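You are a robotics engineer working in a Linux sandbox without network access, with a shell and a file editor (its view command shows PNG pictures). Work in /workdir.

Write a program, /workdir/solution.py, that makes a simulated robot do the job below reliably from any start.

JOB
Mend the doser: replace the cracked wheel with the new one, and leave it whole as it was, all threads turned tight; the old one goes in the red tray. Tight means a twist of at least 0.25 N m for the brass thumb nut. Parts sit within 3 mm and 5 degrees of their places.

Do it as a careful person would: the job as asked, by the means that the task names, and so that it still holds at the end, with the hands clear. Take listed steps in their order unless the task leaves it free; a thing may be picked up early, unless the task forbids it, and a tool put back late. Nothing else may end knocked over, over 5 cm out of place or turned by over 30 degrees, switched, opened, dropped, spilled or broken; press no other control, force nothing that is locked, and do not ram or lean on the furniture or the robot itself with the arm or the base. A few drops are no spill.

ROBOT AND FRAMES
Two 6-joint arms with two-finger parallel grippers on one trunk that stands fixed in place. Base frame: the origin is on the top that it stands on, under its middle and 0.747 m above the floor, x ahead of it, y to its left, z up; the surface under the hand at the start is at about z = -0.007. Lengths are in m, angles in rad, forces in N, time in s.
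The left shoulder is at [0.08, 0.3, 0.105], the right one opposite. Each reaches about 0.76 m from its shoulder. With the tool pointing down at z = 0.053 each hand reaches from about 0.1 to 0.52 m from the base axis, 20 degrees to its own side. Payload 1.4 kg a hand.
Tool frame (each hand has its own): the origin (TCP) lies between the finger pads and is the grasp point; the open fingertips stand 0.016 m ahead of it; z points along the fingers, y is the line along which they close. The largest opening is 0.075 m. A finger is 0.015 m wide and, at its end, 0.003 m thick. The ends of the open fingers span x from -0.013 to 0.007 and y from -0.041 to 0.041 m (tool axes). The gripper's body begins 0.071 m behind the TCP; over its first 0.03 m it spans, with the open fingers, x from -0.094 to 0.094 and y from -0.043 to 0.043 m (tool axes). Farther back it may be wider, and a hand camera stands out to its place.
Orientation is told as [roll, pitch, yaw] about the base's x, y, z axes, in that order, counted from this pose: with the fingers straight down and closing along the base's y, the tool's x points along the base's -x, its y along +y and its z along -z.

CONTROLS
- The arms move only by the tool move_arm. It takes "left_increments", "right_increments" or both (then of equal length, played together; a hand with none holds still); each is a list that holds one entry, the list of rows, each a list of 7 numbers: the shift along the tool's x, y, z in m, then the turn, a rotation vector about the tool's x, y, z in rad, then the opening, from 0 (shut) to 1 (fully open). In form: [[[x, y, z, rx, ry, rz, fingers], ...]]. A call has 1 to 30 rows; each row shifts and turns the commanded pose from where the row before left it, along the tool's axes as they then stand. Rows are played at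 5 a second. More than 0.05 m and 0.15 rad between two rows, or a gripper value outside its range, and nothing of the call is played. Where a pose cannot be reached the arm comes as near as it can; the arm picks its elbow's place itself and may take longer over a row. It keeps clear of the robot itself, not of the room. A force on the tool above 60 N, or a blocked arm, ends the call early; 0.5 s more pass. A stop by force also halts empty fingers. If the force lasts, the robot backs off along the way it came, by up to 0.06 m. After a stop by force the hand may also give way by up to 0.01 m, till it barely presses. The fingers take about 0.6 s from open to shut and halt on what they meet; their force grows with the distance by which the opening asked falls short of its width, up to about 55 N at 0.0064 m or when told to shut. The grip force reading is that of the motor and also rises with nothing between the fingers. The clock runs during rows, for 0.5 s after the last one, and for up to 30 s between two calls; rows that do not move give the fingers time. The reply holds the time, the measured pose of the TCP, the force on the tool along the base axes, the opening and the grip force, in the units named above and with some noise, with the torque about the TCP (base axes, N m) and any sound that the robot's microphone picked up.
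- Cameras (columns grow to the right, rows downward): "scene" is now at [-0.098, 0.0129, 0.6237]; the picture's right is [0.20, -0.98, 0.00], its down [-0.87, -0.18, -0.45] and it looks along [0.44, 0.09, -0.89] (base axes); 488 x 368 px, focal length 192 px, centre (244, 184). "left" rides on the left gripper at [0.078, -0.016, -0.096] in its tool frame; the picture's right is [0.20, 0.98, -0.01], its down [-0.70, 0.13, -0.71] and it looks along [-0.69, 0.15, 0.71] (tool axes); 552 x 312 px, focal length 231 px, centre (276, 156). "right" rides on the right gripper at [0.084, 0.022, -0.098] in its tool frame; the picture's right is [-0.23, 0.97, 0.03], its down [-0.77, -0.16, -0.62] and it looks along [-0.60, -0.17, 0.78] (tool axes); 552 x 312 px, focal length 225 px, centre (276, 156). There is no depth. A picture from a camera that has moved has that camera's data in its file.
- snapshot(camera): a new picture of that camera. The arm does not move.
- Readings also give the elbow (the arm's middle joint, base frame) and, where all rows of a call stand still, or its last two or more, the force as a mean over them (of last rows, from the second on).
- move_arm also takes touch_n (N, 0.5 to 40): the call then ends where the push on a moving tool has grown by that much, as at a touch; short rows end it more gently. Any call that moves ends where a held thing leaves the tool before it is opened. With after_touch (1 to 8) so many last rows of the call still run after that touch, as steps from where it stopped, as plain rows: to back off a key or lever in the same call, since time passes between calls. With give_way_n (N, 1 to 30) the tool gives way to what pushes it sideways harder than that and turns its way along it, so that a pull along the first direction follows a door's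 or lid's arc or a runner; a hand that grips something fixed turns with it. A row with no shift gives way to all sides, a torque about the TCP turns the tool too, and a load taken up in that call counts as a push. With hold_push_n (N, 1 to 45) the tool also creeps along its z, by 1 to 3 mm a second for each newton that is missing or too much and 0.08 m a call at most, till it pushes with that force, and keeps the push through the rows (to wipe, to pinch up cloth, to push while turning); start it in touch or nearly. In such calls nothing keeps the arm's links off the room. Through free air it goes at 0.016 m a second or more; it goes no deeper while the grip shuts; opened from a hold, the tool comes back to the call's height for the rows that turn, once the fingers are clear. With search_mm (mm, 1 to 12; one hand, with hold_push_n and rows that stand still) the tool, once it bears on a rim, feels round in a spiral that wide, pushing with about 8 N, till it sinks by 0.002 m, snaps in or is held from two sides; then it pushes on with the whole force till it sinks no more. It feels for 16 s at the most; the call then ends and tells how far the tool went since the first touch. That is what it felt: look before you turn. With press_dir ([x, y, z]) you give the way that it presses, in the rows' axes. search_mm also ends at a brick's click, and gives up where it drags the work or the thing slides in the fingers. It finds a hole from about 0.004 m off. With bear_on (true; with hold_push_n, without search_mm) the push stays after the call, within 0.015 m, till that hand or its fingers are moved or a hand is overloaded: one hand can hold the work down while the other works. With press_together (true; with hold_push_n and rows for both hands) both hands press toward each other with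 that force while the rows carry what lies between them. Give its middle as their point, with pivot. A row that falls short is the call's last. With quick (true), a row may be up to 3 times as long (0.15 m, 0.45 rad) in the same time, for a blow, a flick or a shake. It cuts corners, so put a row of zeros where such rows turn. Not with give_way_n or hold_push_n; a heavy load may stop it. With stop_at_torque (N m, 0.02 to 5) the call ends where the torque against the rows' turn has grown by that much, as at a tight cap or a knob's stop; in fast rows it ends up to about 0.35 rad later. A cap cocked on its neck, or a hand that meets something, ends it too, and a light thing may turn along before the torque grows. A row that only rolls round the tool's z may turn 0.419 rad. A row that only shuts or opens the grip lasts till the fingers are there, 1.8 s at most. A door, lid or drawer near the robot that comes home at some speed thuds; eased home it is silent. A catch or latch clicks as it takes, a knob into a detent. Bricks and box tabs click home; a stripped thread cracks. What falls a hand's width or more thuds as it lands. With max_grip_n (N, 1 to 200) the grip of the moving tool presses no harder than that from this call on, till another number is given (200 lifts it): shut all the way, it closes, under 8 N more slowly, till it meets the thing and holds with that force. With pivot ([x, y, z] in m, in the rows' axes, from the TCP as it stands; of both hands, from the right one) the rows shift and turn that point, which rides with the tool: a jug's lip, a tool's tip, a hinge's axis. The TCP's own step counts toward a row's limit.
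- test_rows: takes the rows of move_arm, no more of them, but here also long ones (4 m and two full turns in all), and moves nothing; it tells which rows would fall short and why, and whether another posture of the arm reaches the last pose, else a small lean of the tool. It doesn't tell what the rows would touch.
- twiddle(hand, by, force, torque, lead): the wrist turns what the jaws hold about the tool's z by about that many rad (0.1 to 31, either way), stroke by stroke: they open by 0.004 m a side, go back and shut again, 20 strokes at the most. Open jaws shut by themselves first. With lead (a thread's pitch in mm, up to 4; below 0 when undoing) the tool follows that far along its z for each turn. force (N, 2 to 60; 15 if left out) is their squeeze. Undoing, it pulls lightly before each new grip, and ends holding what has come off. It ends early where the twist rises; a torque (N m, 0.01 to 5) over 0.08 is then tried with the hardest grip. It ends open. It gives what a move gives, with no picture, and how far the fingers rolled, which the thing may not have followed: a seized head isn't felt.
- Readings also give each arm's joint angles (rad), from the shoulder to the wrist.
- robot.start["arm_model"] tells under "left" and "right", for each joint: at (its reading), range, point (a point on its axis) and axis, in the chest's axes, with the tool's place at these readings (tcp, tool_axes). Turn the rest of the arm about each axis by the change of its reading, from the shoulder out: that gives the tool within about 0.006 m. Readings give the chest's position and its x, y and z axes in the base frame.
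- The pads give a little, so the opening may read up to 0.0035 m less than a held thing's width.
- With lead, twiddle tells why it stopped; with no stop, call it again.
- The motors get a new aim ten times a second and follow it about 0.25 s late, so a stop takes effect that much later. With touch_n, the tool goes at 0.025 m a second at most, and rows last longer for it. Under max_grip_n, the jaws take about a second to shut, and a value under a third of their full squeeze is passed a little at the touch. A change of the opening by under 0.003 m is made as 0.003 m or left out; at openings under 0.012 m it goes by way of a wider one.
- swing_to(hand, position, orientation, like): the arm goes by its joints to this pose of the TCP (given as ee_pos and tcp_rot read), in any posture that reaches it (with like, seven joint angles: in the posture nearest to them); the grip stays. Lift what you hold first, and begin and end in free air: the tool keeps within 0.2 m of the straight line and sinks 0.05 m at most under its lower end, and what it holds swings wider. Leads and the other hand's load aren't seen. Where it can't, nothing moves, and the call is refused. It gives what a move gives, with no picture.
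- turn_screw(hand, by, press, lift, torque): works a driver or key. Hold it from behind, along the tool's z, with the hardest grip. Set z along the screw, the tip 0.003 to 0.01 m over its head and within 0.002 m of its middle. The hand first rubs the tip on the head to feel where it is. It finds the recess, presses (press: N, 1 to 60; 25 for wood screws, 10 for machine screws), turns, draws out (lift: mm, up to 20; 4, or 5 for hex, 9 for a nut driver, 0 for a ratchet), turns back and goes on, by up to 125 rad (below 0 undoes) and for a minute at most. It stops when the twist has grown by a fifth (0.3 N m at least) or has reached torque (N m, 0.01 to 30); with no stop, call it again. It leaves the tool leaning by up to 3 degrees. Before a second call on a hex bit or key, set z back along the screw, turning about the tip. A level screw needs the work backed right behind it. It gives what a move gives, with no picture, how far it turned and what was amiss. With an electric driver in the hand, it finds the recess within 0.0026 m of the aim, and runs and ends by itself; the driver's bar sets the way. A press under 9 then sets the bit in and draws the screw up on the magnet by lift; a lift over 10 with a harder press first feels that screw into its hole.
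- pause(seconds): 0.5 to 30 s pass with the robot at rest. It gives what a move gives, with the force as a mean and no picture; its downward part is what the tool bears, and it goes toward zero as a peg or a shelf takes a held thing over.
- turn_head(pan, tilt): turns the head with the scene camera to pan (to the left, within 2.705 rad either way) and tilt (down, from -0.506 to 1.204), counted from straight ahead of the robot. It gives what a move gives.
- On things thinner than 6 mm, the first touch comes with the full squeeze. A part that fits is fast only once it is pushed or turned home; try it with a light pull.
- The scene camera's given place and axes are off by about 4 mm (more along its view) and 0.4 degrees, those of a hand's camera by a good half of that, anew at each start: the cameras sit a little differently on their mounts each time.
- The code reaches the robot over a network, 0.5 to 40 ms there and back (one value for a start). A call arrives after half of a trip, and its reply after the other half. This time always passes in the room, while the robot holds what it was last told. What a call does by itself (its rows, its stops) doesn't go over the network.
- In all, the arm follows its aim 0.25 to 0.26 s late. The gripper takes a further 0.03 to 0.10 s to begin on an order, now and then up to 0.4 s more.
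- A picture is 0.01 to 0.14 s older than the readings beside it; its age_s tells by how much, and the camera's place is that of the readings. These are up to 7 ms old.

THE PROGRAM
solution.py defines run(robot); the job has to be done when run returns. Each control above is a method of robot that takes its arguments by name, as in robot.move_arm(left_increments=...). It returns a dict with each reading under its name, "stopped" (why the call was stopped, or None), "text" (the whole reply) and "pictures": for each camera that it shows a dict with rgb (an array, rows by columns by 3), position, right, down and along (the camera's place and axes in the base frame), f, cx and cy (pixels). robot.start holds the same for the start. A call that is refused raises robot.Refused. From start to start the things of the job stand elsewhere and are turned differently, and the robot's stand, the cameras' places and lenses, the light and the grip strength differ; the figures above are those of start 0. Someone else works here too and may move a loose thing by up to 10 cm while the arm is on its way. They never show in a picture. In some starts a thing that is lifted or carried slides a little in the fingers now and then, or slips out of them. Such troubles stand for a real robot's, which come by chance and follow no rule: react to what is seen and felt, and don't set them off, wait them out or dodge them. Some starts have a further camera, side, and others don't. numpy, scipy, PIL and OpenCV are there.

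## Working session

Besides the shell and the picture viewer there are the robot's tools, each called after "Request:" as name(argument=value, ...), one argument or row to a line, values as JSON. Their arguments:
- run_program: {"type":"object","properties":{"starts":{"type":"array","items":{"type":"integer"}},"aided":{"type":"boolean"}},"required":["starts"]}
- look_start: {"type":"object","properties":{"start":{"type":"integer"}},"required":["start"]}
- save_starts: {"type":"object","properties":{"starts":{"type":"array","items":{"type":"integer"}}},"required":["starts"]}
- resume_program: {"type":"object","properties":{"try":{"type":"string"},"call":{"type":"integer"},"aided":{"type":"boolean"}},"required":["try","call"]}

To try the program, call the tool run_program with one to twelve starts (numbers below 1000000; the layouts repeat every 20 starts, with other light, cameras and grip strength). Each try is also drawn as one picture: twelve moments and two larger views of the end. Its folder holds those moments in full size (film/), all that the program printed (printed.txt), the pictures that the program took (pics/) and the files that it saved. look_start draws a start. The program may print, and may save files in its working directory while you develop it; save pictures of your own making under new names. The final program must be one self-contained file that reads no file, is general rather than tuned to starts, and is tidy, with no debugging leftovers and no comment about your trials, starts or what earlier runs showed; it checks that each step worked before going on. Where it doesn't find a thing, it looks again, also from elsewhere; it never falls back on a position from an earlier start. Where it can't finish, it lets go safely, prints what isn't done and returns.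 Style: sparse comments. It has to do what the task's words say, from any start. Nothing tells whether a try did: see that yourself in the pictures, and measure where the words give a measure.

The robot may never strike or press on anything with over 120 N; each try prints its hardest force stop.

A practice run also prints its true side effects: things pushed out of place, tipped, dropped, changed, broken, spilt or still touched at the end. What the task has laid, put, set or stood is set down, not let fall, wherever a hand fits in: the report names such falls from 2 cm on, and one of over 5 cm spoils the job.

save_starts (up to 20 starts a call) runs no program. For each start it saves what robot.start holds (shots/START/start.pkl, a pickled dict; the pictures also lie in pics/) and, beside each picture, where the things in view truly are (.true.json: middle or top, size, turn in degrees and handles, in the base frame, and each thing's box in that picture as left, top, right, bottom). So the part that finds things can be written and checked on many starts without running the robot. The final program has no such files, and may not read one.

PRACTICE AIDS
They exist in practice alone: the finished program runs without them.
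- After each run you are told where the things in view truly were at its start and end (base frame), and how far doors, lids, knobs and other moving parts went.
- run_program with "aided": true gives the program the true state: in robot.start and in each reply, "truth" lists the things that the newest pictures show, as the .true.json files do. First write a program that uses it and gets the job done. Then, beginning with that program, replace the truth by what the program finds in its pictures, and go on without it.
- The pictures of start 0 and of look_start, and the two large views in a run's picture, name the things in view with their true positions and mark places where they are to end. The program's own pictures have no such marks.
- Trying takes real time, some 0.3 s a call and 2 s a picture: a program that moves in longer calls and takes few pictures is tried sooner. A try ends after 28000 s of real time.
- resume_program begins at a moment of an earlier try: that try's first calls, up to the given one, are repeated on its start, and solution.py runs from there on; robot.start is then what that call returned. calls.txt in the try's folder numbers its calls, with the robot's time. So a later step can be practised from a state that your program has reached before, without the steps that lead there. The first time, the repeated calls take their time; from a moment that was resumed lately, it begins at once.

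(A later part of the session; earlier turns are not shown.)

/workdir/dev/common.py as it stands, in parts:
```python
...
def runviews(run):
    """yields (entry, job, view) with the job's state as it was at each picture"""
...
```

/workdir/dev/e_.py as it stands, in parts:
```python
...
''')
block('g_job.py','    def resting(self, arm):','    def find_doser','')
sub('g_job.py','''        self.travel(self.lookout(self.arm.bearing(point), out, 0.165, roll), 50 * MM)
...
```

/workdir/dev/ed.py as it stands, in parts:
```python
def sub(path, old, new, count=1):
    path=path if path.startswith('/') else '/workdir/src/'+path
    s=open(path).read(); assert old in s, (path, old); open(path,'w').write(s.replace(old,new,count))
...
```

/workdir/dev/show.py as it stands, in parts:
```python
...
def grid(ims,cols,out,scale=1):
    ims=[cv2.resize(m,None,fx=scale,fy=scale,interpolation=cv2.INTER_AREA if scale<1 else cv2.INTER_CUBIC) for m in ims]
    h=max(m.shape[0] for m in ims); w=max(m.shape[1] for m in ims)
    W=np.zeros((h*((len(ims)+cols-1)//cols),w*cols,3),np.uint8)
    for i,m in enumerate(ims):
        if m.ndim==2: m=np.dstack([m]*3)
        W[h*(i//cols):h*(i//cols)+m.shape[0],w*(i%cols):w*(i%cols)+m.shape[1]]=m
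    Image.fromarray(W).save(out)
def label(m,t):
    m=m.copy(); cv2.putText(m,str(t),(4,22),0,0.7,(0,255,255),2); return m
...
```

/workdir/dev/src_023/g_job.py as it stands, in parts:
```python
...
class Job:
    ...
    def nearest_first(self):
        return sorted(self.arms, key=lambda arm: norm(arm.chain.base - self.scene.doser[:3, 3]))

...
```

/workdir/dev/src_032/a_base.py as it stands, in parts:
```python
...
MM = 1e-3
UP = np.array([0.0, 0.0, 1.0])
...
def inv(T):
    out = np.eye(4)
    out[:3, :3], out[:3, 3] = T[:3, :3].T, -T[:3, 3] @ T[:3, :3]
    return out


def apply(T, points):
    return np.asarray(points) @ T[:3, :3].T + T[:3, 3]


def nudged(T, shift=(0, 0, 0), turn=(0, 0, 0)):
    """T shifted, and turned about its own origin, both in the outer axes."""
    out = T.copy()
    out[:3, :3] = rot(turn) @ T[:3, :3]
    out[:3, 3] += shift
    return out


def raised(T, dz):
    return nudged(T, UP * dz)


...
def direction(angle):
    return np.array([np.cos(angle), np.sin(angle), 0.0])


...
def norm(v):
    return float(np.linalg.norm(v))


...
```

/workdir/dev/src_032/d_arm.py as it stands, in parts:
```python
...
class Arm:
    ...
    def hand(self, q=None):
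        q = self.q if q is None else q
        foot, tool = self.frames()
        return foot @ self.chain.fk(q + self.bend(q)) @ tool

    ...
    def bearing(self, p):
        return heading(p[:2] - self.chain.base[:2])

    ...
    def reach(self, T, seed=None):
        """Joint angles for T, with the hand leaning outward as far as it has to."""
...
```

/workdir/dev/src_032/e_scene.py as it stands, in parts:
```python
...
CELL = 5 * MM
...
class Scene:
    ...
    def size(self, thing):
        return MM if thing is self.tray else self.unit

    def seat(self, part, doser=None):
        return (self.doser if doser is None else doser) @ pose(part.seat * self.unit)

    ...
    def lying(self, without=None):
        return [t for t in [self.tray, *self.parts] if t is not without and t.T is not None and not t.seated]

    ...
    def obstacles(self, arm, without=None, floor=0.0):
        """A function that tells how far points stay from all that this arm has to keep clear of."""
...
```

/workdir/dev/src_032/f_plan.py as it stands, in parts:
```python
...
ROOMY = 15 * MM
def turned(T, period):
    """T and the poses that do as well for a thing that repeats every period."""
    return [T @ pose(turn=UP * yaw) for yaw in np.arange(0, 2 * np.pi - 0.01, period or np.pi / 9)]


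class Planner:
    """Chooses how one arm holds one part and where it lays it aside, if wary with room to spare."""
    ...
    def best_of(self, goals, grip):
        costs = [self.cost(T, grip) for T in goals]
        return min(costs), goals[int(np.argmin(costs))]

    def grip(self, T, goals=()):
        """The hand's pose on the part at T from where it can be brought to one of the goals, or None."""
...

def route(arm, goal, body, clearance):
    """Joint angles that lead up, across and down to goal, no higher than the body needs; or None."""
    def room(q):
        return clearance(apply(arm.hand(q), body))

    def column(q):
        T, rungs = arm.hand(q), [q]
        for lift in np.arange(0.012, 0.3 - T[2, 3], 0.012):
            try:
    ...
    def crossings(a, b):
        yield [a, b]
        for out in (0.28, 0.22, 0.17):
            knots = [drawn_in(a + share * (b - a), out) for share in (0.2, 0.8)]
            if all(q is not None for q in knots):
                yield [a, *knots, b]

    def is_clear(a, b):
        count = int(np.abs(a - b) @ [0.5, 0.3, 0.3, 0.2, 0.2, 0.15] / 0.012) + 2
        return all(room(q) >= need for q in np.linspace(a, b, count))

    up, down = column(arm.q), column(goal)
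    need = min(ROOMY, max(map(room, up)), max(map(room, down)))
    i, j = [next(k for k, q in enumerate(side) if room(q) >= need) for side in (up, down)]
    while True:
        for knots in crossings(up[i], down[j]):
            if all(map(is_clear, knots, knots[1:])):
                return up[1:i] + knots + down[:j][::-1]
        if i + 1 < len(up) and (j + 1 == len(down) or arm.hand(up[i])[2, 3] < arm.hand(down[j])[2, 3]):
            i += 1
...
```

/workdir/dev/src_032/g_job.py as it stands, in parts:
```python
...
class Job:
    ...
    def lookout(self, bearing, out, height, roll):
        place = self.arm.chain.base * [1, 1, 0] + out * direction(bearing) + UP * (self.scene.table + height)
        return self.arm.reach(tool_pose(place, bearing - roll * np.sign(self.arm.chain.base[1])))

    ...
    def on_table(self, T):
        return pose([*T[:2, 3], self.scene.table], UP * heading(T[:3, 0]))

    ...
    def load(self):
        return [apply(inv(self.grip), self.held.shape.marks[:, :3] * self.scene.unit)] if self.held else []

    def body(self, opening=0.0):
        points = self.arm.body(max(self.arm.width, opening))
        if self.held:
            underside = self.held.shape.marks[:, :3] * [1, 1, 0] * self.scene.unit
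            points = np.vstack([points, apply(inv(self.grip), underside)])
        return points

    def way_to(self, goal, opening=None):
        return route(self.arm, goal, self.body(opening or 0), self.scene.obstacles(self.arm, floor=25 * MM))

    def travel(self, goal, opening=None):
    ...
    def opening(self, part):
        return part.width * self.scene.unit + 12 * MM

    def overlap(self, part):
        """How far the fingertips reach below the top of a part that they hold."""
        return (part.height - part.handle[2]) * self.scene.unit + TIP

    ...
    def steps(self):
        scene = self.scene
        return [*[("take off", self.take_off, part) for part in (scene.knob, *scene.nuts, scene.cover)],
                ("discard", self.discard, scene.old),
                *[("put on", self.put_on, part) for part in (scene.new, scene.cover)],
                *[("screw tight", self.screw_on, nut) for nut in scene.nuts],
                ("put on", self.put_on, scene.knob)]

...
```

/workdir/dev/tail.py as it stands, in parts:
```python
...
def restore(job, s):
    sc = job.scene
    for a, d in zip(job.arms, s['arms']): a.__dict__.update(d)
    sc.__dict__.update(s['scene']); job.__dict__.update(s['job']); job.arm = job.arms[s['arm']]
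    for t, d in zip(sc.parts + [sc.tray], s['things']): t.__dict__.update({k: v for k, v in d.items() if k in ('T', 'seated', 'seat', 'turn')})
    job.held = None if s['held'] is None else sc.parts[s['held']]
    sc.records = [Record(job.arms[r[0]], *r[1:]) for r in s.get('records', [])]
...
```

```bash
cd /workdir/dev; cat ed.py; cat t9.py; cat ../src/b_vision.py
```

```text
def sub(path, old, new, count=1):
    path=path if path.startswith('/') else '/workdir/src/'+path
    s=open(path).read(); assert old in s, (path, old); open(path,'w').write(s.replace(old,new,count))
def block(path, start, end, new):
    path=path if path.startswith('/') else '/workdir/src/'+path
    s=open(path).read(); a=s.index(start); b=s.index(end,a+1) if end else len(s); open(path,'w').write(s[:a]+new+s[b:])
# offline dry run of planning and routes
from common import *
ims=[]
for i in map(int,sys.argv[2:]):
    d,arms,views,sc=cached(i); t0=time.time()
    for P in (sc.new,sc.tray):
        t=d['things'][P.name]; P.T=pose([*t['centre'][:2],sc.table],UP*np.radians(t['yaw']))
    sc.map_table([v for v in views if v.tag!='wheel'])
    job=Job.__new__(Job); job.arms=list(arms.values()); job.scene=sc; job.held=None
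    main,far=sc.nearest_first(); job.arm=main; 
    for a in (main,far): a.rest=min((job.perch(a,b,1.6,.33) for b in (0,.6)),key=lambda q:apply(inv(sc.doser),a.hand(q)[:3,3])[0])
    far.q=far.rest; out=[]; trail=[]
    p=sc.doser[:3,3]; main.q=job.lookout(main.bearing(p),np.clip(norm((p-main.chain.base)[:2]),.19,.42),0.165,1.6)
    def go(H,tag=''):
        t1=time.time(); g=main.reach(H); R=job.way_to(g)
        if not R: out.append('NO WAY '+tag)
        else:
            cl=sc.obstacles(main); b=job.body(); z=max(main.hand(q)[2,3] for q in R); c=min(cl(apply(main.hand(q),b)) for q in R)
            if z>0.21 or c<0.003 or time.time()-t1>2: out.append('(%s z%.2f c%.0f %.0fs)'%(tag,z,c*1e3,time.time()-t1))
        main.q=g
    def desc(H): return 'r%.2f %.1f p%.1f'%(norm((H[:3,3]-main.chain.base)[:2]),main.joints(H)[5],np.pi-slant(H))
    pl=Planner(sc,main,sc.cover).spare_places(tool_pose(sc.cover.handle*sc.unit,0)); sc.cover.T=pl[0] if pl else None
    for words,_,P in job.steps():
        src=sc.seat(P) if P.seated else P.T
        goals=() if words=='take off' else turned(raised(sc.tray.T,0.003),0) if P is sc.old else turned(sc.seat(P),P.period or (0 if P in sc.nuts else 2*np.pi))
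        G=Planner(sc,main,P).grip(src,goals)
        if G is None: out.append('NO GRIP '+P.name); P.seated=not P.seated; continue
        main.width=job.opening(P); go(raised(src@G,job.overlap(P)+(0.01 if P.seated else 0.02)),'to '+P.name)
        main.q=main.reach(raised(src@G,P.depth*sc.unit+0.004 if P.seated else 0.015)); was=P.seated; P.seated=False; P.T=None; job.held,job.grip=P,G
        pl=Planner(sc,main,P); Ts=[pl.best_of(goals,G)[1]] if goals else pl.spare_places(G)
        if not Ts: out.append('NO PLACE '+P.name); break
        T=Ts[0]; go(raised(T@G,0.03 if was else P.depth*sc.unit+0.008),'with '+P.name); job.held=None; P.seated=not was; P.T=T if was else None
        if was: trail.append((P,T))
        if P in(sc.old,sc.new,sc.cover) or np.pi-slant(G)>0.01: out.append('%s %s>%s'%(P.name[:3],desc(src@G),desc(T@G)[:-5]))
    go(main.hand(main.rest),'rest')
    print(i,'%.0fs'%(time.time()-t0),' | '.join(out),flush=True)
    g=sc.ground[80:250]; col=np.array([np.where(v.shows(g)[...,None],v.image[v.pixels(v.project(g))],np.nan) for v in views]); m=np.ascontiguousarray(np.nan_to_num(np.nanmedian(col,0)).astype(np.uint8))
    cv2.drawContours(m,cv2.findContours((sc.heights[80:250]>0).astype(np.uint8),cv2.RETR_LIST,cv2.CHAIN_APPROX_NONE)[0],-1,(255,0,255),1)
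    for (P,T),c in zip(trail,[(0,0,0),(255,255,0),(255,160,0),(0,0,255)]):
        ij=((apply(T,P.shape.marks[:,:3]*sc.unit)-g[0,0])[:,:2]/CELL).round().astype(int); m[ij[:,0],ij[:,1]]=c
    ims.append(label(np.ascontiguousarray(m[::-1,::-1]),i))
grid(ims,4,sys.argv[1],1.2)


# ---------------------------------------------------------------- shapes and pictures

def circle(x, y, z, radius, count, arc=(0, 2 * np.pi)):
    a = arc[0] + (np.arange(count) + 0.5) * (arc[1] - arc[0]) / count
    cos, sin = np.cos(a), np.sin(a)
    return np.c_[x + radius * cos, y + radius * sin, 0 * a + z, -sin, cos, 0 * a]


def polyline(corners, counts):
    corners, marks = np.array(corners, float), []
    for a, b, count in zip(corners, corners[1:], counts):
        along = (np.arange(count)[:, None] + 0.5) / count
        marks.append(np.c_[a + along * (b - a), np.tile((b - a) / norm(b - a), (count, 1))])
    return np.vstack(marks)


class Shape:
    """What a picture shows of a rigid thing, in mm.

    marks are points on sharp edges with their tangents; rims are marks that show only from
    their left. drums and blocks are upright cylinders (x, y, radius, bottom, top) that hide
    things. Drums also show their sides; blocks do not hide what lies within them.
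    """

    def __init__(self, marks=(), drums=(), blocks=(), rims=()):
        self.marks = np.vstack([*marks, *rims])
        self.rim = np.arange(len(self.marks)) >= sum(map(len, marks))
        self.drums = np.array(drums, float).reshape(-1, 5)
        self.blocks = np.array(blocks, float).reshape(-1, 5)
        self.solids = np.vstack([self.drums, self.blocks])

    def __add__(self, other):
        return Shape([shape.marks[~shape.rim] for shape in (self, other)], [*self.drums, *other.drums],
                     [*self.blocks, *other.blocks], [shape.marks[shape.rim] for shape in (self, other)])

    def __mul__(self, scale):
        return self.at(0, 0, 0, scale)

    def at(self, x, y, z, scale=1.0):
        marks, shift = self.marks * np.repeat([scale, 1], 3) + [x, y, z, 0, 0, 0], [x, y, 0, z, z]
        return Shape([marks[~self.rim]], self.drums * scale + shift, self.blocks * scale + shift, [marks[self.rim]])

    def outline(self, eye):
        marks = [self.marks[~self.rim | (np.cross(self.marks[:, 3:], eye - self.marks[:, :3])[:, 2] > 0)]]
        for x, y, radius, bottom, top in self.drums:
            toward = eye[:2] - [x, y]
            for turn in np.array([-1, 1]) * np.arccos(min(radius / norm(toward), 1)):
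                u, v = [x, y] + radius * direction(heading(toward) + turn)[:2]
                marks.append(polyline([(u, v, bottom), (u, v, top)], [5]))
        marks = np.vstack(marks)
        return marks[:, :3], marks[:, 3:]

    def hides(self, points, eye):
        rays, skin = eye - points, 0.2 * MM
        x, y, radius, bottom, top = self.solids.T[:, :, None]
        rise = np.maximum(rays[:, 2], 1e-6)
        enter = np.clip((bottom + skin - points[:, 2]) / rise, 0, 1)
        leave = np.clip((top - skin - points[:, 2]) / rise, 0, 1)
        dx, dy = points[:, 0] - x, points[:, 1] - y
        nearest = -(dx * rays[:, 0] + dy * rays[:, 1]) / (rays[:, 0] ** 2 + rays[:, 1] ** 2 + 1e-12)
        t = np.clip(nearest, enter, leave)
        inside = np.hypot(dx + t * rays[:, 0], dy + t * rays[:, 1]) < radius - skin
        within = (np.hypot(dx, dy) < radius - skin) & (enter == 0)
        within[:len(self.drums)] = False
        return (inside & ~within & (leave > enter)).any(axis=0)


class View:
    """One picture with the pose T of its camera."""
    BINS = 12

    def __init__(self, picture, T):
        self.rgb, self.T = np.asarray(picture["rgb"], np.uint8), T
        self.f, self.centre = picture["f"], np.array([picture["cx"], picture["cy"]]) - 0.5
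        self.image = cv2.GaussianBlur(self.rgb.astype(np.float32), (0, 0), 0.7)
        self.height, self.width = self.rgb.shape[:2]
        self.free = np.ones((self.height, self.width), bool)
        self.grain = float(np.median(np.linalg.norm(np.diff(self.image[::4], axis=1), axis=2)))
        self.maps = None

    def project(self, points):
        local = apply(inv(self.T), points)
        return local[..., :2] / np.maximum(local[..., 2:], 1e-4) * self.f + self.centre

    def on_level(self, uv, z):
        uv = np.asarray(uv, float)
        rays = np.concatenate([(uv - self.centre) / self.f, np.ones_like(uv[..., :1])], -1) @ self.T[:3, :3].T
        return self.T[:3, 3] + rays * (z - self.T[2, 3]) / np.minimum(rays[..., 2:], -1e-3)

    def pixels(self, uv):
        return (np.clip(uv[..., 1] + 0.5, 0, self.height - 1).astype(int),
                np.clip(uv[..., 0] + 0.5, 0, self.width - 1).astype(int))

    def shows(self, points):
        return self.free[self.pixels(self.project(points))]

    def blank_out(self, hulls):
        """Marks the border and these convex bodies as not to be looked at."""
        mask = np.zeros((self.height, self.width), np.uint8)
        for corners in hulls:
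            uv = np.clip(self.project(corners), -5000, 5000).round().astype(np.int32)
            cv2.fillConvexPoly(mask, cv2.convexHull(uv), 1)
        mask[[0, -1]] = mask[:, [0, -1]] = 1
        self.free, self.maps = cv2.dilate(mask, np.ones((7, 7), np.uint8)) == 0, None

    def normals(self, points, tangents):
        uv = self.project(points)
        along = self.project(points + 1e-4 * tangents) - uv
        along /= np.linalg.norm(along, axis=-1, keepdims=True) + 1e-12
        return uv, along[..., ::-1] * [1, -1]

    def edges_near(self, uv, normals, reach):
        """How far along its normal each point's best edge lies, and how much it counts."""
        steps = np.arange(-reach - 1, reach + 1.01, 0.5)
        profile = 0
        for aside in (-1, 0, 1):
            middle = uv + aside * normals[:, ::-1] * [1, -1]
            line = (middle[:, None] + normals[:, None] * steps[:, None]).astype(np.float32)
            profile = profile + cv2.remap(self.image, line, None, cv2.INTER_CUBIC, borderMode=cv2.BORDER_REPLICATE)
        slope = np.linalg.norm(profile[:, 2:] - profile[:, :-2], axis=2) / 3
        before, here, after, steps = slope[:, :-2], slope[:, 1:-1], slope[:, 2:], steps[2:-2]
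        floor = 1.2 + 1.5 * self.grain
        peaks = (here >= after) & (here > before) & (here > floor)
        worth = peaks * np.sqrt(np.minimum(here, 40)) * np.exp(-0.5 * (steps / reach) ** 2)
        best = np.arange(len(uv)), worth.argmax(axis=1)
        bend = np.minimum(before[best] - 2 * here[best] + after[best], -1e-6)
        offsets = steps[best[1]] + np.clip(0.25 * (before[best] - after[best]) / bend, -0.5, 0.5)
        return offsets, peaks[best] * np.clip(here[best] / floor / 2 - 0.4, 0, 1)

    def edginess(self, uv, normals):
        """How well the picture's edges, widened a little, agree with these."""
        if self.maps is None:
            dy, dx = np.gradient(self.image, axis=(0, 1))
            xx, yy, xy = (dx * dx).sum(2), (dy * dy).sum(2), (dx * dy).sum(2)
            angle = np.arctan2(2 * xy, xx - yy) / 2
            strength = np.sqrt(xx + yy)
            ridge = (strength / (cv2.dilate(strength, np.ones((3, 3))) + 1e-6)) ** 2
            strength = np.clip((strength - 1.5 * self.grain - 1) / 8, 0, 1) * ridge * self.free
            maps = []
            for k in range(self.BINS):
                m = (strength * np.cos(angle - k * np.pi / self.BINS) ** 12).astype(np.float32)
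                m = cv2.GaussianBlur(cv2.dilate(m, np.ones((3, 3))), (0, 0), 1.0)
                maps.append((m - cv2.blur(m, (25, 25)) - 0.1) * self.free)
            self.maps = np.array(maps, np.float32)
        bins = np.round(np.arctan2(normals[..., 1], normals[..., 0]) / np.pi * self.BINS).astype(int)
        return self.maps[(bins % self.BINS, *self.pixels(uv))]

    def visible(self, shape, T, others=(), whole=False):
        eye = apply(inv(T), self.T[:3, 3])
        points, tangents = shape.outline(eye)
        seen = ~shape.hides(points, eye)
        points, tangents = apply(T, points), tangents @ T[:3, :3].T
        for other, where in others:
            seen &= ~other.hides(apply(inv(where), points), apply(inv(where), self.T[:3, 3]))
        seen &= whole | self.shows(points)
        return points[seen], tangents[seen]

    def rates(self, points, normals, origin):
        """Pixels along the normals for a unit nudge of a body about its origin."""
        local = apply(inv(self.T), points)
        depth = local[:, 2:]
        push = np.c_[normals, -(normals * local[:, :2] / depth).sum(axis=1)] * self.f / depth @ self.T[:3, :3].T
        return np.c_[push, np.cross(points - origin, push)]


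class Sighting:
    """A shape's pose T fitted to the edges of one picture.

    The columns of spread are nudges of guess, each as large as its expected error.
    """
    NOISE = 1.0

    def __init__(self, view, shape, guess, spread, others=(), x=None, reaches=(4, 3, 3, 2, 2, 2)):
        self.view, self.T, self.count, self.support, self.score = view, guess, 0, 0.0, -np.inf
        x = np.zeros(spread.shape[1]) if x is None else x
        for reach in reaches:
            self.T = nudged(guess, *np.split(spread @ x, 2))
            points, tangents = view.visible(shape, self.T, others)
            if len(points) < 8:
                return
            uv, normals = view.normals(points, tangents)
            offsets, found = view.edges_near(uv, normals, reach)
            rates = view.rates(points, normals, self.T[:3, 3])
            J, step, misses = rates @ spread, 0 * x, offsets
            for width in (reach / 2, reach / 3, reach / 4):
                weights = found / (1 + (misses / width) ** 2) / self.NOISE ** 2
                step = np.linalg.solve(J.T * weights @ J + np.eye(len(x)), J.T * weights @ offsets - x)
                misses = offsets - J @ step
            x = x + step
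        self.T = nudged(guess, *np.split(spread @ x, 2))
        self.information = rates.T * weights @ rates
        self.count, self.surprise = len(points), norm(x)
        self.support = float(np.mean(found * np.exp(-(misses / 0.8) ** 2)))
        self.score = (self.support - 0.25) * self.count - 0.5 * self.surprise ** 2


def scan(view, shape, guess, spread, others, count, budget):
    """The best few cells, with their scores, of a grid over the likely poses around guess."""
    points, tangents = view.visible(shape, guess, others, whole=True)
    skip = 1 + len(points) // 140
    points, tangents = points[::skip], tangents[::skip]
    normals = view.normals(points, tangents)[1]
    J = (view.rates(points, normals, guess[:3, 3]) @ spread)[view.shows(points)]
    if len(J) < 8:
        return []
    sizes, axes = np.linalg.svd(J / np.sqrt(len(J)), full_matrices=False)[1:]
    pitch = 1.6
    while np.prod(2 * np.floor(3 * sizes / pitch - 0.5).clip(0) + 1) > budget:
        pitch *= 1.1
    ranges = [np.arange(-n, n + 1) for n in np.floor(3 * sizes / pitch - 0.5).clip(0)]
    cells = np.stack(np.meshgrid(*ranges), -1).reshape(-1, len(sizes))
    xs = cells * pitch / np.maximum(sizes, 1e-6) @ axes
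    likely = (xs ** 2).sum(axis=1) < 12
    cells, xs, scores = cells[likely], xs[likely], []
    for nudges in np.array_split(xs @ spread.T, 1 + len(xs) // 500):
        turns = Rotation.from_rotvec(nudges[:, 3:]).as_matrix().transpose(0, 2, 1)
        moved = (points - guess[:3, 3]) @ turns + (guess[:3, 3] + nudges[:, :3])[:, None]
        scores.append(view.edginess(view.project(moved), normals).sum(axis=1))
    scores, best = np.concatenate(scores) * skip - 0.5 * (xs ** 2).sum(axis=1), []
    while len(best) < count and scores.max() > -np.inf:
        k = scores.argmax()
        best.append((scores[k], xs[k]))
        scores[np.abs(cells - cells[k]).max(axis=1) <= 1] = -np.inf
    return best


def locate(view, shape, guess, spread, others=()):
    starts = [None] + [x for _, x in scan(view, shape, guess, spread, others, 3, 20000) if x.any()]
    return max((Sighting(view, shape, guess, spread, others, x) for x in starts), key=lambda fit: fit.score)
```

```bash
cd /workdir/dev; export OMP_NUM_THREADS=1 OPENBLAS_NUM_THREADS=1; python - <<'E'
from ed import *
sub('f_plan.py','''def route(arm, goal, body, clearance):''','''def route(arm, start, goal, body, clearance):''')
sub('f_plan.py','up, down = column(arm.q), column(goal)','up, down = column(start), column(goal)')
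sub('f_plan.py','''                yield [a, *knots, b]
''','''                yield [a, *knots, b]
        for share in (0.8, 0.6):
            yield [a, *np.array([a, b]) * [share, 1, 1, 1, 1, 1], b]
''')
sub('g_job.py','''        return route(self.arm, goal, self.body(opening or 0), self.scene.obstacles(self.arm, floor=25 * MM))
''','''        arm, bounds = self.arm, (self.body(opening or 0), self.scene.obstacles(self.arm, floor=25 * MM))
        for stops in ([arm.q, goal], [arm.q, arm.rest, goal]):
            legs = [route(arm, *ends, *bounds) for ends in zip(stops, stops[1:])]
            if all(legs):
                return sum(legs, [])
        return None
''')
E
cat > t12.py <<'E'
# offline stress: parts at random places, from random lookouts
from common import *
import re
rng=np.random.default_rng(int(sys.argv[1]))
for run in sys.argv[3:]:
    states=pickle.load(open(run+'/states.pkl','rb'))
    e,job,v=next(runviews(run.split('/')[-1])); sc=job.scene
    for n in range(int(sys.argv[2])):
        k=rng.choice([5,6,7,8,9]); 
        if k not in states: continue
        restore(job,copy.deepcopy(states[k])); P=job.steps()[k][2]; t0=time.time()
        while True:
            share=rng.uniform(0,1)*(rng.random()<0.5)
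            p=P.T[:3,3]*(1-share)+share*sc.doser[:3,3]+direction(rng.uniform(0,7))*rng.uniform(0.03,0.1)
            r=P.radius*sc.unit*(0.7 if P is sc.cover else 1)
            x,y,_=apply(inv(sc.doser),p)/sc.unit
            if max(abs(x-5)-60,abs(y)-92)*sc.unit<r: continue
            if any(norm(p-t.T[:3,3])<r+t.radius*sc.size(t)*0.8 for t in sc.lying(P)): continue
            if norm(p[:2])<0.065+r or (abs(p[0]-0.06)<0.05+r and abs(abs(p[1])-0.3)<0.12+r): continue
            i,j,_=((p-sc.ground[0,0])/CELL).round().astype(int)
            if sc.heights[i,j]>0: continue
            break
        P.T=job.on_table(nudged(P.T,p-P.T[:3,3],UP*rng.normal()*0.2))
        arm=job.arm; arm.width=0.015
        while True:
            q=job.lookout(np.clip(arm.bearing(p)+rng.normal()*0.5,-1.5,1.5),rng.choice([.2,.3,.4]),0.15,rng.choice([0,1.5,-1.5]))
            if sc.obstacles(arm)(apply(arm.hand(q),job.body()))>ROOMY: break
        arm.q=q; goals=turned(sc.seat(P),P.period or (0 if P in sc.nuts else 2*np.pi)); out=[]
        for aims,a,wary in product((goals,()),sc.nearest_first(),(True,False)):
            G=Planner(sc,a,P,wary).grip(P.T,aims)
            if G is not None: break
        if G is None: out.append('NO GRIP')
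        else:
            if not aims: out.append('regrasp')
            if a is not arm: out.append('far'); arm.q=arm.rest; job.arm=a
            if not wary: out.append('tight')
            g=a.reach(raised(P.T@G,job.overlap(P)+0.02))
            if not job.way_to(g,job.opening(P)+0.008): out.append('NO WAY to')
            if aims and a is arm:
                a.q=a.reach(raised(P.T@G,0.015)); job.held,job.grip,P.T=P,G,None; a.width=P.width*sc.unit
                T=Planner(sc,a,P,False).best_of(goals,G)[1]
                if not job.way_to(a.reach(raised(T@G,P.depth*sc.unit+0.008))): out.append('NO WAY with')
        print(run[-8:],P.name,p[:2],'doser frame',np.array([x,y]).round(),'%.0fs'%(time.time()-t0),*out,flush=True)
E
ls -d ../runs/033* | head -6 | xargs timeout 560 python t12.py 1 14 > /tmp/s1.txt 2>&1 &
ls -d ../runs/033* | tail -6 | xargs timeout 560 python t12.py 2 14 > /tmp/s2.txt 2>&1; wait; cat /tmp/s1.txt /tmp/s2.txt | wc -l;  cat /tmp/s1.txt /tmp/s2.txt | grep -v '[0-9]s$'
```

```text
10
Traceback (most recent call last):
  File "/workdir/dev/t12.py", line 11, in <module>
    restore(job,copy.deepcopy(states[k])); P=job.steps()[k][2]; t0=time.time()
    ^^^^^^^
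NameError: name 'restore' is not defined
Traceback (most recent call last):
  File "/workdir/dev/t12.py", line 11, in <module>
    restore(job,copy.deepcopy(states[k])); P=job.steps()[k][2]; t0=time.time()
    ^^^^^^^
NameError: name 'restore' is not defined
```

```bash
cd /workdir/dev; export OMP_NUM_THREADS=1 OPENBLAS_NUM_THREADS=1; sed -i 's/^import re$/import re,common/; s/        restore(job/        common.restore(job/' t12.py
ls -d ../runs/033* | head -6 | xargs timeout 560 python t12.py 1 14 > /tmp/s1.txt 2>&1 &
ls -d ../runs/033* | tail -6 | xargs timeout 560 python t12.py 2 14 > /tmp/s2.txt 2>&1; wait; cat /tmp/s1.txt /tmp/s2.txt | wc -l;  cat /tmp/s1.txt /tmp/s2.txt | grep -v '[0-9]s$'
```

```text
165
start203 knob [0.07 0.49] doser frame [-149.  232.] 3s tight
start203 right thumb nut [0.13 0.47] doser frame [-87. 222.] 5s tight
start208 knob [0.33 0.29] doser frame [-78.  13.] 2s regrasp
start208 knob [0.3  0.26] doser frame [-72. -24.] 2s regrasp tight
start211 knob [ 0.24 -0.03] doser frame [-70.  45.] 1s tight
start211 knob [ 0.18 -0.09] doser frame [-127.  -13.] 1s tight
start213 knob [0.1  0.13] doser frame [-121. -188.] 1s tight
start213 right thumb nut [0.26 0.21] doser frame [-77. -19.] 1s tight
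start213 knob [0.11 0.02] doser frame [ -35. -248.] 1s tight
start213 knob [0.05 0.14] doser frame [-159. -214.] 11s far tight NO WAY to
start213 knob [0.08 0.11] doser frame [-124. -213.] 2s regrasp
start213 knob [0.19 0.13] doser frame [ -65. -115.] 1s tight
start218 knob [ 0.17 -0.09] doser frame [-117.   11.] 1s tight
```

```bash
cd /workdir; cat final.sh; ./final.sh; grep -n "note\|traceback\|pickle" solution.py | head; wc -l solution.py; rm -rf dev/src_034; cp -r src dev/src_034
```

```text
#!/bin/bash
cd /workdir; cat src/*.py | grep -vE '^\s*note\(' > solution.py; python -m py_compile solution.py; grep -nE 'note\(|traceback|pickle|open\(' solution.py; wc -l solution.py; python -m pyflakes solution.py 2>/dev/null
1607 solution.py
1607 solution.py
```

Request:
run_program(
  starts=[300,301,302,303,304,305,306,307,308,309,310,311],
)

```text
start 300: the program ran to its end; ended at 726 s after 538 calls; force stops 0; side effects: none; picture: runs/034_start300/film.png
truly, at the start (base frame, m): new wheel middle [0.154, -0.008, 0.009], turned 24.0 degrees; doser cover middle [0.304, 0.076, 0.088], turned -134.0 degrees; brass thumb nut middle [0.357, 0.131, 0.074], turned -134.0 degrees; brass thumb nut middle [0.25, 0.021, 0.074], turned -134.0 degrees; black doser knob middle [0.304, 0.076, 0.094], turned -134.0 degrees; cracked wheel middle [0.304, 0.076, 0.065], turned -134.0 degrees; red tray top [0.477, 0.322, -0.003], turned -132.0 degrees; red tray middle [0.477, 0.322, 0.006], turned -132.0 degrees; leaflet middle [0.599, -0.124, 0.13], turned -137.0 degrees
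truly, at the end (base frame, m): new wheel middle [0.303, 0.076, 0.065], turned 46.0 degrees; doser cover middle [0.303, 0.076, 0.088], turned -134.0 degrees; brass thumb nut middle [0.357, 0.131, 0.074], turned 135.0 degrees; brass thumb nut middle [0.25, 0.021, 0.074], turned 153.0 degrees; black doser knob middle [0.304, 0.076, 0.094], turned -134.0 degrees; cracked wheel middle [0.477, 0.324, 0.013], turned -42.0 degrees; red tray top [0.477, 0.322, -0.003], turned -132.0 degrees; red tray middle [0.477, 0.322, 0.006], turned -132.0 degrees; leaflet middle [0.599, -0.124, 0.13], turned -137.0 degrees
The doser is mended.

start 301: the program ran to its end; ended at 789 s after 581 calls; force stops 0; side effects: none; picture: runs/034_start301/film.png
truly, at the start (base frame, m): new wheel middle [0.37, -0.314, 0.01], turned 57.0 degrees; doser cover middle [0.313, -0.056, 0.086], turned -84.0 degrees; brass thumb nut middle [0.304, 0.018, 0.072], turned -84.0 degrees; brass thumb nut middle [0.321, -0.13, 0.072], turned -84.0 degrees; black doser knob middle [0.313, -0.056, 0.092], turned -84.0 degrees; cracked wheel middle [0.313, -0.056, 0.064], turned -84.0 degrees; red tray top [0.255, 0.205, -0.002], turned -92.0 degrees; red tray middle [0.255, 0.205, 0.007], turned -92.0 degrees; leaflet middle [0.609, 0.066, 0.134], turned -69.0 degrees
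truly, at the end (base frame, m): new wheel middle [0.312, -0.056, 0.064], turned 97.0 degrees; doser cover middle [0.312, -0.056, 0.086], turned -84.0 degrees; brass thumb nut middle [0.304, 0.018, 0.072], turned 106.0 degrees; brass thumb nut middle [0.321, -0.13, 0.072], turned 120.0 degrees; black doser knob middle [0.313, -0.056, 0.092], turned -83.0 degrees; cracked wheel middle [0.256, 0.208, 0.014], turned -42.0 degrees; red tray top [0.255, 0.205, -0.002], turned -92.0 degrees; red tray middle [0.255, 0.205, 0.007], turned -92.0 degrees
The doser is mended.

start 302: the program ran to its end; ended at 741 s after 550 calls; force stops 0; side effects: none; picture: runs/034_start302/film.png
truly, at the start (base frame, m): new wheel middle [0.177, 0.238, 0.012], turned -133.0 degrees; doser cover middle [0.348, 0.234, 0.091], turned -129.0 degrees; brass thumb nut middle [0.396, 0.293, 0.076], turned -129.0 degrees; brass thumb nut middle [0.299, 0.175, 0.076], turned -129.0 degrees; black doser knob middle [0.347, 0.234, 0.097], turned -129.0 degrees; cracked wheel middle [0.347, 0.234, 0.068], turned -129.0 degrees; red tray top [0.482, 0.469, 0.0], turned -133.0 degrees; red tray middle [0.482, 0.469, 0.008], turned -133.0 degrees; leaflet middle [0.651, 0.121, 0.135], turned -146.0 degrees
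truly, at the end (base frame, m): new wheel middle [0.348, 0.234, 0.068], turned 110.0 degrees; doser cover middle [0.348, 0.234, 0.091], turned -130.0 degrees; brass thumb nut middle [0.396, 0.293, 0.076], turned -154.0 degrees; brass thumb nut middle [0.299, 0.175, 0.076], turned -126.0 degrees; black doser knob middle [0.347, 0.234, 0.097], turned -129.0 degrees; cracked wheel middle [0.482, 0.471, 0.016], turned -122.0 degrees; red tray top [0.482, 0.469, 0.0], turned -133.0 degrees; red tray middle [0.482, 0.469, 0.008], turned -133.0 degrees
The doser is mended.

start 303: the program ran to its end; ended at 846 s after 591 calls; force stops 0; side effects: none; picture: runs/034_start303/film.png
truly, at the start (base frame, m): new wheel middle [0.148, 0.011, 0.008], turned 130.0 degrees; doser cover middle [0.199, 0.229, 0.087], turned -97.0 degrees; cracked wheel middle [0.198, 0.229, 0.064], turned -97.0 degrees; red tray top [0.232, 0.502, -0.005], turned -96.0 degrees; leaflet middle [0.481, 0.301, 0.131], turned -111.0 degrees; red tray middle [0.232, 0.502, 0.003], turned -96.0 degrees; sealed noodle cup middle [0.471, -0.622, 0.301], turned -95.0 degrees
truly, at the end (base frame, m): new wheel middle [0.198, 0.229, 0.064], turned -156.0 degrees; doser cover middle [0.199, 0.229, 0.087], turned -96.0 degrees; brass thumb nut middle [0.207, 0.306, 0.073], turned 161.0 degrees; brass thumb nut middle [0.189, 0.151, 0.073], turned -92.0 degrees; black doser knob middle [0.198, 0.229, 0.094], turned -98.0 degrees; cracked wheel middle [0.236, 0.503, 0.012], turned -47.0 degrees; red tray top [0.232, 0.502, -0.005], turned -96.0 degrees; red tray middle [0.232, 0.502, 0.003], turned -96.0 degrees; leaflet middle [0.481, 0.301, 0.131], turned -111.0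 degrees; sealed noodle cup middle [0.471, -0.622, 0.301], turned -95.0 degrees; sealed noodle cup middle [0.451, -0.788, 0.301], turned -95.0 degrees
The doser is mended.

start 304: the program ran to its end; ended at 499 s after 343 calls; force stops 0; side effects: doser cover is still touched; picture: runs/034_start304/film.png
truly, at the start (base frame, m): new wheel middle [0.092, 0.093, 0.016], turned -44.0 degrees; doser cover middle [0.299, 0.166, 0.092], turned -132.0 degrees; brass thumb nut middle [0.348, 0.221, 0.078], turned -132.0 degrees; brass thumb nut middle [0.249, 0.111, 0.078], turned -132.0 degrees; black doser knob middle [0.299, 0.166, 0.098], turned -132.0 degrees; cracked wheel middle [0.299, 0.166, 0.07], turned -132.0 degrees; red tray top [0.478, 0.385, 0.004], turned -121.0 degrees; red tray middle [0.478, 0.385, 0.012], turned -121.0 degrees; leaflet middle [0.604, -0.018, 0.13], turned -124.0 degrees
truly, at the end (base frame, m): new wheel middle [0.298, 0.166, 0.07], turned -71.0 degrees; doser cover middle [0.351, 0.174, 0.135], turned -24.0 degrees; brass thumb nut middle [0.197, 0.016, 0.007], turned -15.0 degrees; brass thumb nut middle [0.337, 0.371, 0.007], turned 67.0 degrees; black doser knob middle [0.314, 0.326, 0.012], turned -90.0 degrees; cracked wheel middle [0.475, 0.387, 0.02], turned -12.0 degrees; red tray top [0.478, 0.385, 0.004], turned -121.0 degrees; red tray middle [0.478, 0.385, 0.012], turned -121.0 degrees; leaflet middle [0.604, -0.018, 0.13], turned -124.0 degrees
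Trouble: the left arm was stopped: stopped in row 4 (left hand): the held thing left the tool; the commanded pose is now the measured one.
Trouble: the cover is not to be seen in the hand.
Trouble: something is in the hand's way.
Trouble: the left arm was stopped: out of reach.
Trouble: the left arm was stopped: out of reach.
Trouble: the left arm was stopped: out of reach.
Stopped: five tries with the cover came to nothing.
The hand is not clear: the left arm was stopped: out of reach.
Not done: put on the cover; screw tight the left thumb nut; screw tight the right thumb nut; put on the knob.

start 305: the program ran to its end; ended at 692 s after 498 calls; force stops 0; side effects: none; picture: runs/034_start305/film.png
truly, at the start (base frame, m): new wheel middle [0.353, -0.131, 0.014], turned 57.0 degrees; doser cover middle [0.31, -0.322, 0.091], turned 142.0 degrees; brass thumb nut middle [0.37, -0.369, 0.077], turned 142.0 degrees; black doser knob middle [0.31, -0.322, 0.097], turned 142.0 degrees; cracked wheel middle [0.31, -0.322, 0.069], turned 142.0 degrees; red tray top [0.569, -0.465, 0.002], turned 137.0 degrees; red tray middle [0.569, -0.465, 0.01], turned 137.0 degrees; leaflet middle [0.209, -0.623, 0.127], turned 137.0 degrees
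truly, at the end (base frame, m): new wheel middle [0.31, -0.321, 0.069], turned -99.0 degrees; doser cover middle [0.31, -0.322, 0.091], turned 141.0 degrees; brass thumb nut middle [0.251, -0.275, 0.077], turned 144.0 degrees; black doser knob middle [0.31, -0.322, 0.097], turned 142.0 degrees; cracked wheel middle [0.57, -0.465, 0.018], turned -94.0 degrees; red tray top [0.569, -0.465, 0.002], turned 137.0 degrees; leaflet middle [0.209, -0.623, 0.127], turned 137.0 degrees; red tray middle [0.569, -0.465, 0.01], turned 137.0 degrees
The doser is mended.

start 306: the program ran to its end; ended at 712 s after 531 calls; force stops 0; side effects: none; picture: runs/034_start306/film.png
truly, at the start (base frame, m): new wheel middle [0.106, -0.11, 0.01], turned -8.0 degrees; doser cover middle [0.378, 0.149, 0.091], turned -136.0 degrees; brass thumb nut middle [0.434, 0.205, 0.076], turned -136.0 degrees; brass thumb nut middle [0.322, 0.095, 0.076], turned -136.0 degrees; black doser knob middle [0.378, 0.15, 0.097], turned -136.0 degrees; cracked wheel middle [0.378, 0.15, 0.067], turned -136.0 degrees; red tray top [0.545, 0.34, -0.002], turned -130.0 degrees; red tray middle [0.545, 0.34, 0.006], turned -130.0 degrees; leaflet middle [0.528, -0.153, 0.127], turned -129.0 degrees
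truly, at the end (base frame, m): new wheel middle [0.378, 0.15, 0.067], turned 45.0 degrees; doser cover middle [0.378, 0.15, 0.091], turned -136.0 degrees; brass thumb nut middle [0.434, 0.205, 0.076], turned -47.0 degrees; brass thumb nut middle [0.322, 0.095, 0.076], turned -150.0 degrees; black doser knob middle [0.378, 0.15, 0.097], turned -135.0 degrees; cracked wheel middle [0.546, 0.338, 0.014], turned -100.0 degrees; red tray top [0.545, 0.34, -0.002], turned -130.0 degrees; leaflet middle [0.528, -0.153, 0.127], turned -129.0 degrees; red tray middle [0.545, 0.34, 0.006], turned -130.0 degrees
The doser is mended.

start 307: the program ran to its end; ended at 807 s after 596 calls; force stops 0; side effects: none; picture: runs/034_start307/film.png
truly, at the start (base frame, m): doser cover middle [0.308, 0.166, 0.09], turned -137.0 degrees; brass thumb nut middle [0.364, 0.219, 0.075], turned -137.0 degrees; cracked wheel middle [0.307, 0.166, 0.066], turned -137.0 degrees; red tray top [0.474, 0.396, -0.002], turned -147.0 degrees; red tray middle [0.474, 0.396, 0.006], turned -147.0 degrees; leaflet middle [0.597, 0.036, 0.118], turned -134.0 degrees
truly, at the end (base frame, m): new wheel middle [0.307, 0.166, 0.066], turned -137.0 degrees; doser cover middle [0.308, 0.166, 0.09], turned -137.0 degrees; brass thumb nut middle [0.364, 0.219, 0.075], turned 73.0 degrees; brass thumb nut middle [0.25, 0.113, 0.075], turned 94.0 degrees; black doser knob middle [0.307, 0.166, 0.096], turned -137.0 degrees; cracked wheel middle [0.472, 0.399, 0.014], turned -36.0 degrees; red tray top [0.474, 0.396, -0.002], turned -147.0 degrees; red tray middle [0.474, 0.396, 0.006], turned -147.0 degrees
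The doser is mended.

start 308: the program ran to its end; ended at 803 s after 573 calls; force stops 0; side effects: none; picture: runs/034_start308/film.png
truly, at the start (base frame, m): doser cover middle [0.368, 0.219, 0.085], turned -139.0 degrees; brass thumb nut middle [0.424, 0.268, 0.071], turned -139.0 degrees; black doser knob middle [0.368, 0.22, 0.091], turned -139.0 degrees; cracked wheel middle [0.368, 0.22, 0.063], turned -139.0 degrees; red tray top [0.543, 0.44, -0.003], turned -140.0 degrees; red tray middle [0.543, 0.44, 0.006], turned -140.0 degrees; leaflet middle [0.637, -0.025, 0.126], turned -141.0 degrees
truly, at the end (base frame, m): new wheel middle [0.368, 0.22, 0.063], turned 41.0 degrees; doser cover middle [0.368, 0.22, 0.085], turned -139.0 degrees; brass thumb nut middle [0.424, 0.268, 0.071], turned 90.0 degrees; brass thumb nut middle [0.311, 0.171, 0.071], turned 106.0 degrees; black doser knob middle [0.368, 0.22, 0.091], turned -139.0 degrees; cracked wheel middle [0.541, 0.44, 0.013], turned -169.0 degrees; red tray top [0.543, 0.44, -0.003], turned -140.0 degrees; red tray middle [0.543, 0.44, 0.006], turned -140.0 degrees
Trouble: the left arm was stopped: stopped in row 5 (left hand): the held thing left the tool; the commanded pose is now the measured one.
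The doser is mended.

start 309: the program ran to its end; ended at 747 s after 548 calls; force stops 0; side effects: none; picture: runs/034_start309/film.png
truly, at the start (base frame, m): new wheel middle [0.359, -0.249, 0.01], turned -87.0 degrees; doser cover middle [0.312, -0.069, 0.089], turned -86.0 degrees; cracked wheel middle [0.312, -0.069, 0.066], turned -86.0 degrees; red tray middle [0.277, 0.207, 0.006], turned -75.0 degrees; leaflet middle [0.609, -0.011, 0.123], turned -84.0 degrees
truly, at the end (base frame, m): new wheel middle [0.312, -0.07, 0.066], turned -86.0 degrees; doser cover middle [0.313, -0.069, 0.089], turned -86.0 degrees; brass thumb nut middle [0.306, 0.008, 0.075], turned 167.0 degrees; black doser knob middle [0.312, -0.069, 0.096], turned -84.0 degrees; cracked wheel middle [0.28, 0.213, 0.014], turned -69.0 degrees; red tray top [0.277, 0.207, -0.003], turned -75.0 degrees; red tray middle [0.277, 0.207, 0.006], turned -75.0 degrees
The doser is mended.

start 310: the program ran to its end; ended at 839 s after 591 calls; force stops 0; side effects: none; picture: runs/034_start310/film.png
truly, at the start (base frame, m): new wheel middle [0.158, -0.207, 0.009], turned 93.0 degrees; doser cover middle [0.314, -0.095, 0.091], turned -88.0 degrees; brass thumb nut middle [0.311, -0.015, 0.076], turned -88.0 degrees; brass thumb nut middle [0.317, -0.175, 0.076], turned -88.0 degrees; black doser knob middle [0.314, -0.095, 0.097], turned -88.0 degrees; cracked wheel middle [0.314, -0.095, 0.067], turned -88.0 degrees; red tray top [0.268, 0.157, -0.004], turned -96.0 degrees; red tray middle [0.268, 0.157, 0.004], turned -96.0 degrees; leaflet middle [0.651, -0.033, 0.122], turned -84.0 degrees
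truly, at the end (base frame, m): new wheel middle [0.314, -0.095, 0.067], turned 92.0 degrees; doser cover middle [0.315, -0.095, 0.091], turned -88.0 degrees; brass thumb nut middle [0.311, -0.015, 0.076], turned -138.0 degrees; brass thumb nut middle [0.317, -0.175, 0.076], turned -74.0 degrees; black doser knob middle [0.314, -0.095, 0.097], turned -87.0 degrees; cracked wheel middle [0.27, 0.159, 0.013], turned -46.0 degrees; red tray top [0.268, 0.157, -0.004], turned -96.0 degrees; red tray middle [0.268, 0.157, 0.004], turned -96.0 degrees
The doser is mended.

start 311: the program ran to its end; ended at 726 s after 545 calls; force stops 0; side effects: none; picture: runs/034_start311/film.png
truly, at the start (base frame, m): new wheel middle [0.3, -0.279, 0.01], turned 91.0 degrees; red tray top [0.264, 0.181, -0.003], turned -81.0 degrees; red tray middle [0.264, 0.181, 0.006], turned -81.0 degrees; leaflet middle [0.598, -0.022, 0.132], turned -94.0 degrees
truly, at the end (base frame, m): new wheel middle [0.313, -0.068, 0.068], turned 95.0 degrees; doser cover middle [0.313, -0.067, 0.092], turned -86.0 degrees; brass thumb nut middle [0.306, 0.012, 0.077], turned -73.0 degrees; black doser knob middle [0.313, -0.068, 0.099], turned -85.0 degrees; cracked wheel middle [0.265, 0.183, 0.014], turned -52.0 degrees; red tray top [0.264, 0.181, -0.003], turned -81.0 degrees; red tray middle [0.264, 0.181, 0.006], turned -81.0 degrees
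The doser is mended.
```

View /workdir/runs/034_start304/film.png

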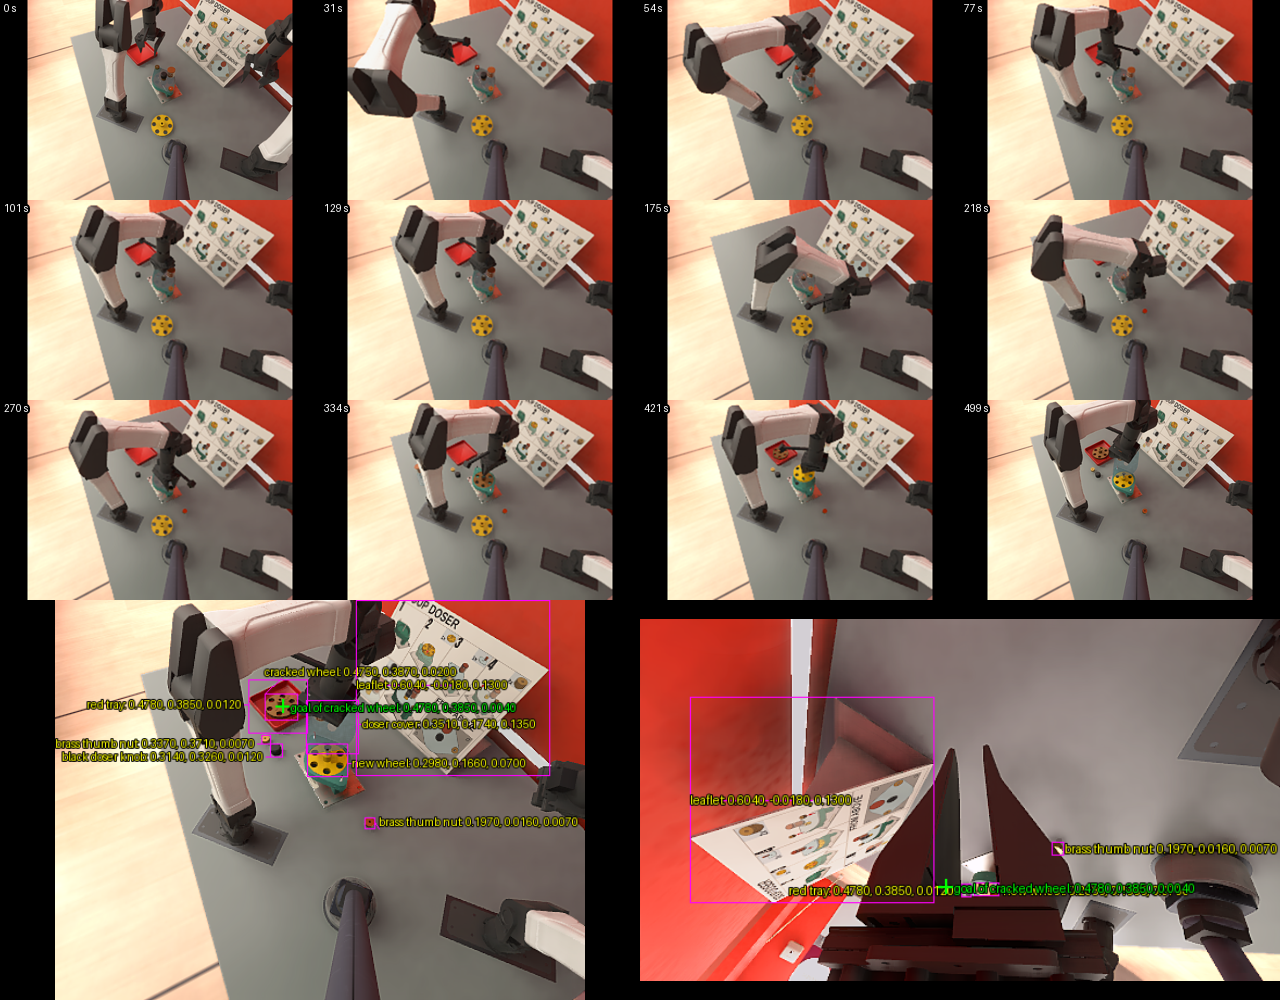

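```bash
cd /workdir/runs/034_start304; tail -62 calls.txt | cut -c1-200; ls pics | grep png | tail -20 | tr '\n' ' '
```

```text
282 414.5 s move_arm
283 416.2 s move_arm
284 417.3 s move_arm
285 417.3 s snapshot
286 420.9 s move_arm
287 420.9 s snapshot
288 421.8 s move_arm
289 422.6 s move_arm
290 422.6 s snapshot
291 423.5 s move_arm
292 424.2 s move_arm
293 425.0 s move_arm
294 425.0 s snapshot
295 426.7 s move_arm
296 428.2 s move_arm
297 429.8 s move_arm
298 431.3 s move_arm
299 432.8 s move_arm
300 434.4 s move_arm
301 435.5 s move_arm
302 436.6 s move_arm
303 436.6 s snapshot
304 440.4 s move_arm
305 440.4 s snapshot
306 442.1 s move_arm
307 442.9 s move_arm
308 444.5 s move_arm
309 445.8 s move_arm
310 445.9 s snapshot
311 450.2 s move_arm
312 450.2 s snapshot
313 452.4 s move_arm
314 455.1 s move_arm
315 455.1 s snapshot
316 456.9 s move_arm
317 456.9 s snapshot
318 460.0 s move_arm
319 460.0 s snapshot
320 465.2 s move_arm
321 465.2 s snapshot
322 467.0 s move_arm
323 467.0 s snapshot
324 471.3 s move_arm
325 471.3 s snapshot
326 473.0 s move_arm
327 474.2 s move_arm
328 475.4 s move_arm
329 476.3 s move_arm
330 477.6 s move_arm
331 478.5 s move_arm
332 479.7 s move_arm
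333 480.9 s move_arm
334 482.4 s move_arm
335 484.4 s move_arm
336 486.1 s move_arm
337 488.0 s move_arm
338 490.4 s move_arm
339 492.5 s move_arm
340 495.0 s move_arm
341 496.1 s move_arm
342 497.7 s move_arm
343 499.3 s move_arm
304_left.png 306_left.png 308_left.png 317_left.png 319_left.png 321_left.png 325_left.png 328_left.png 331_left.png 335_left.png 344_left.png 346_left.png 352_left.png 354_left.png 357_left.png 359_left.png 361_left.png 363_left.png 365_left.png 368_left.png 
```

```bash
cd /workdir/dev; cat show.py; python - <<'E'
from show import *
import glob,cv2
fs=sorted(glob.glob('/workdir/runs/034_start304/pics/*.png'))[-10:]
ims=[label(cv2.imread(f)[...,::-1].copy(),f.split('/')[-1]) for f in fs]
grid(ims,3,'/tmp/a.png',0.9)
E
```

```text
import pickle,sys,numpy as np,cv2
from PIL import Image
def grid(ims,cols,out,scale=1):
    ims=[cv2.resize(m,None,fx=scale,fy=scale,interpolation=cv2.INTER_AREA if scale<1 else cv2.INTER_CUBIC) for m in ims]
    h=max(m.shape[0] for m in ims); w=max(m.shape[1] for m in ims)
    W=np.zeros((h*((len(ims)+cols-1)//cols),w*cols,3),np.uint8)
    for i,m in enumerate(ims):
        if m.ndim==2: m=np.dstack([m]*3)
        W[h*(i//cols):h*(i//cols)+m.shape[0],w*(i%cols):w*(i%cols)+m.shape[1]]=m
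    Image.fromarray(W).save(out)
def label(m,t):
    m=m.copy(); cv2.putText(m,str(t),(4,22),0,0.7,(0,255,255),2); return m
def load(i): return pickle.load(open(f'/workdir/data/{i}.pkl','rb'))
```

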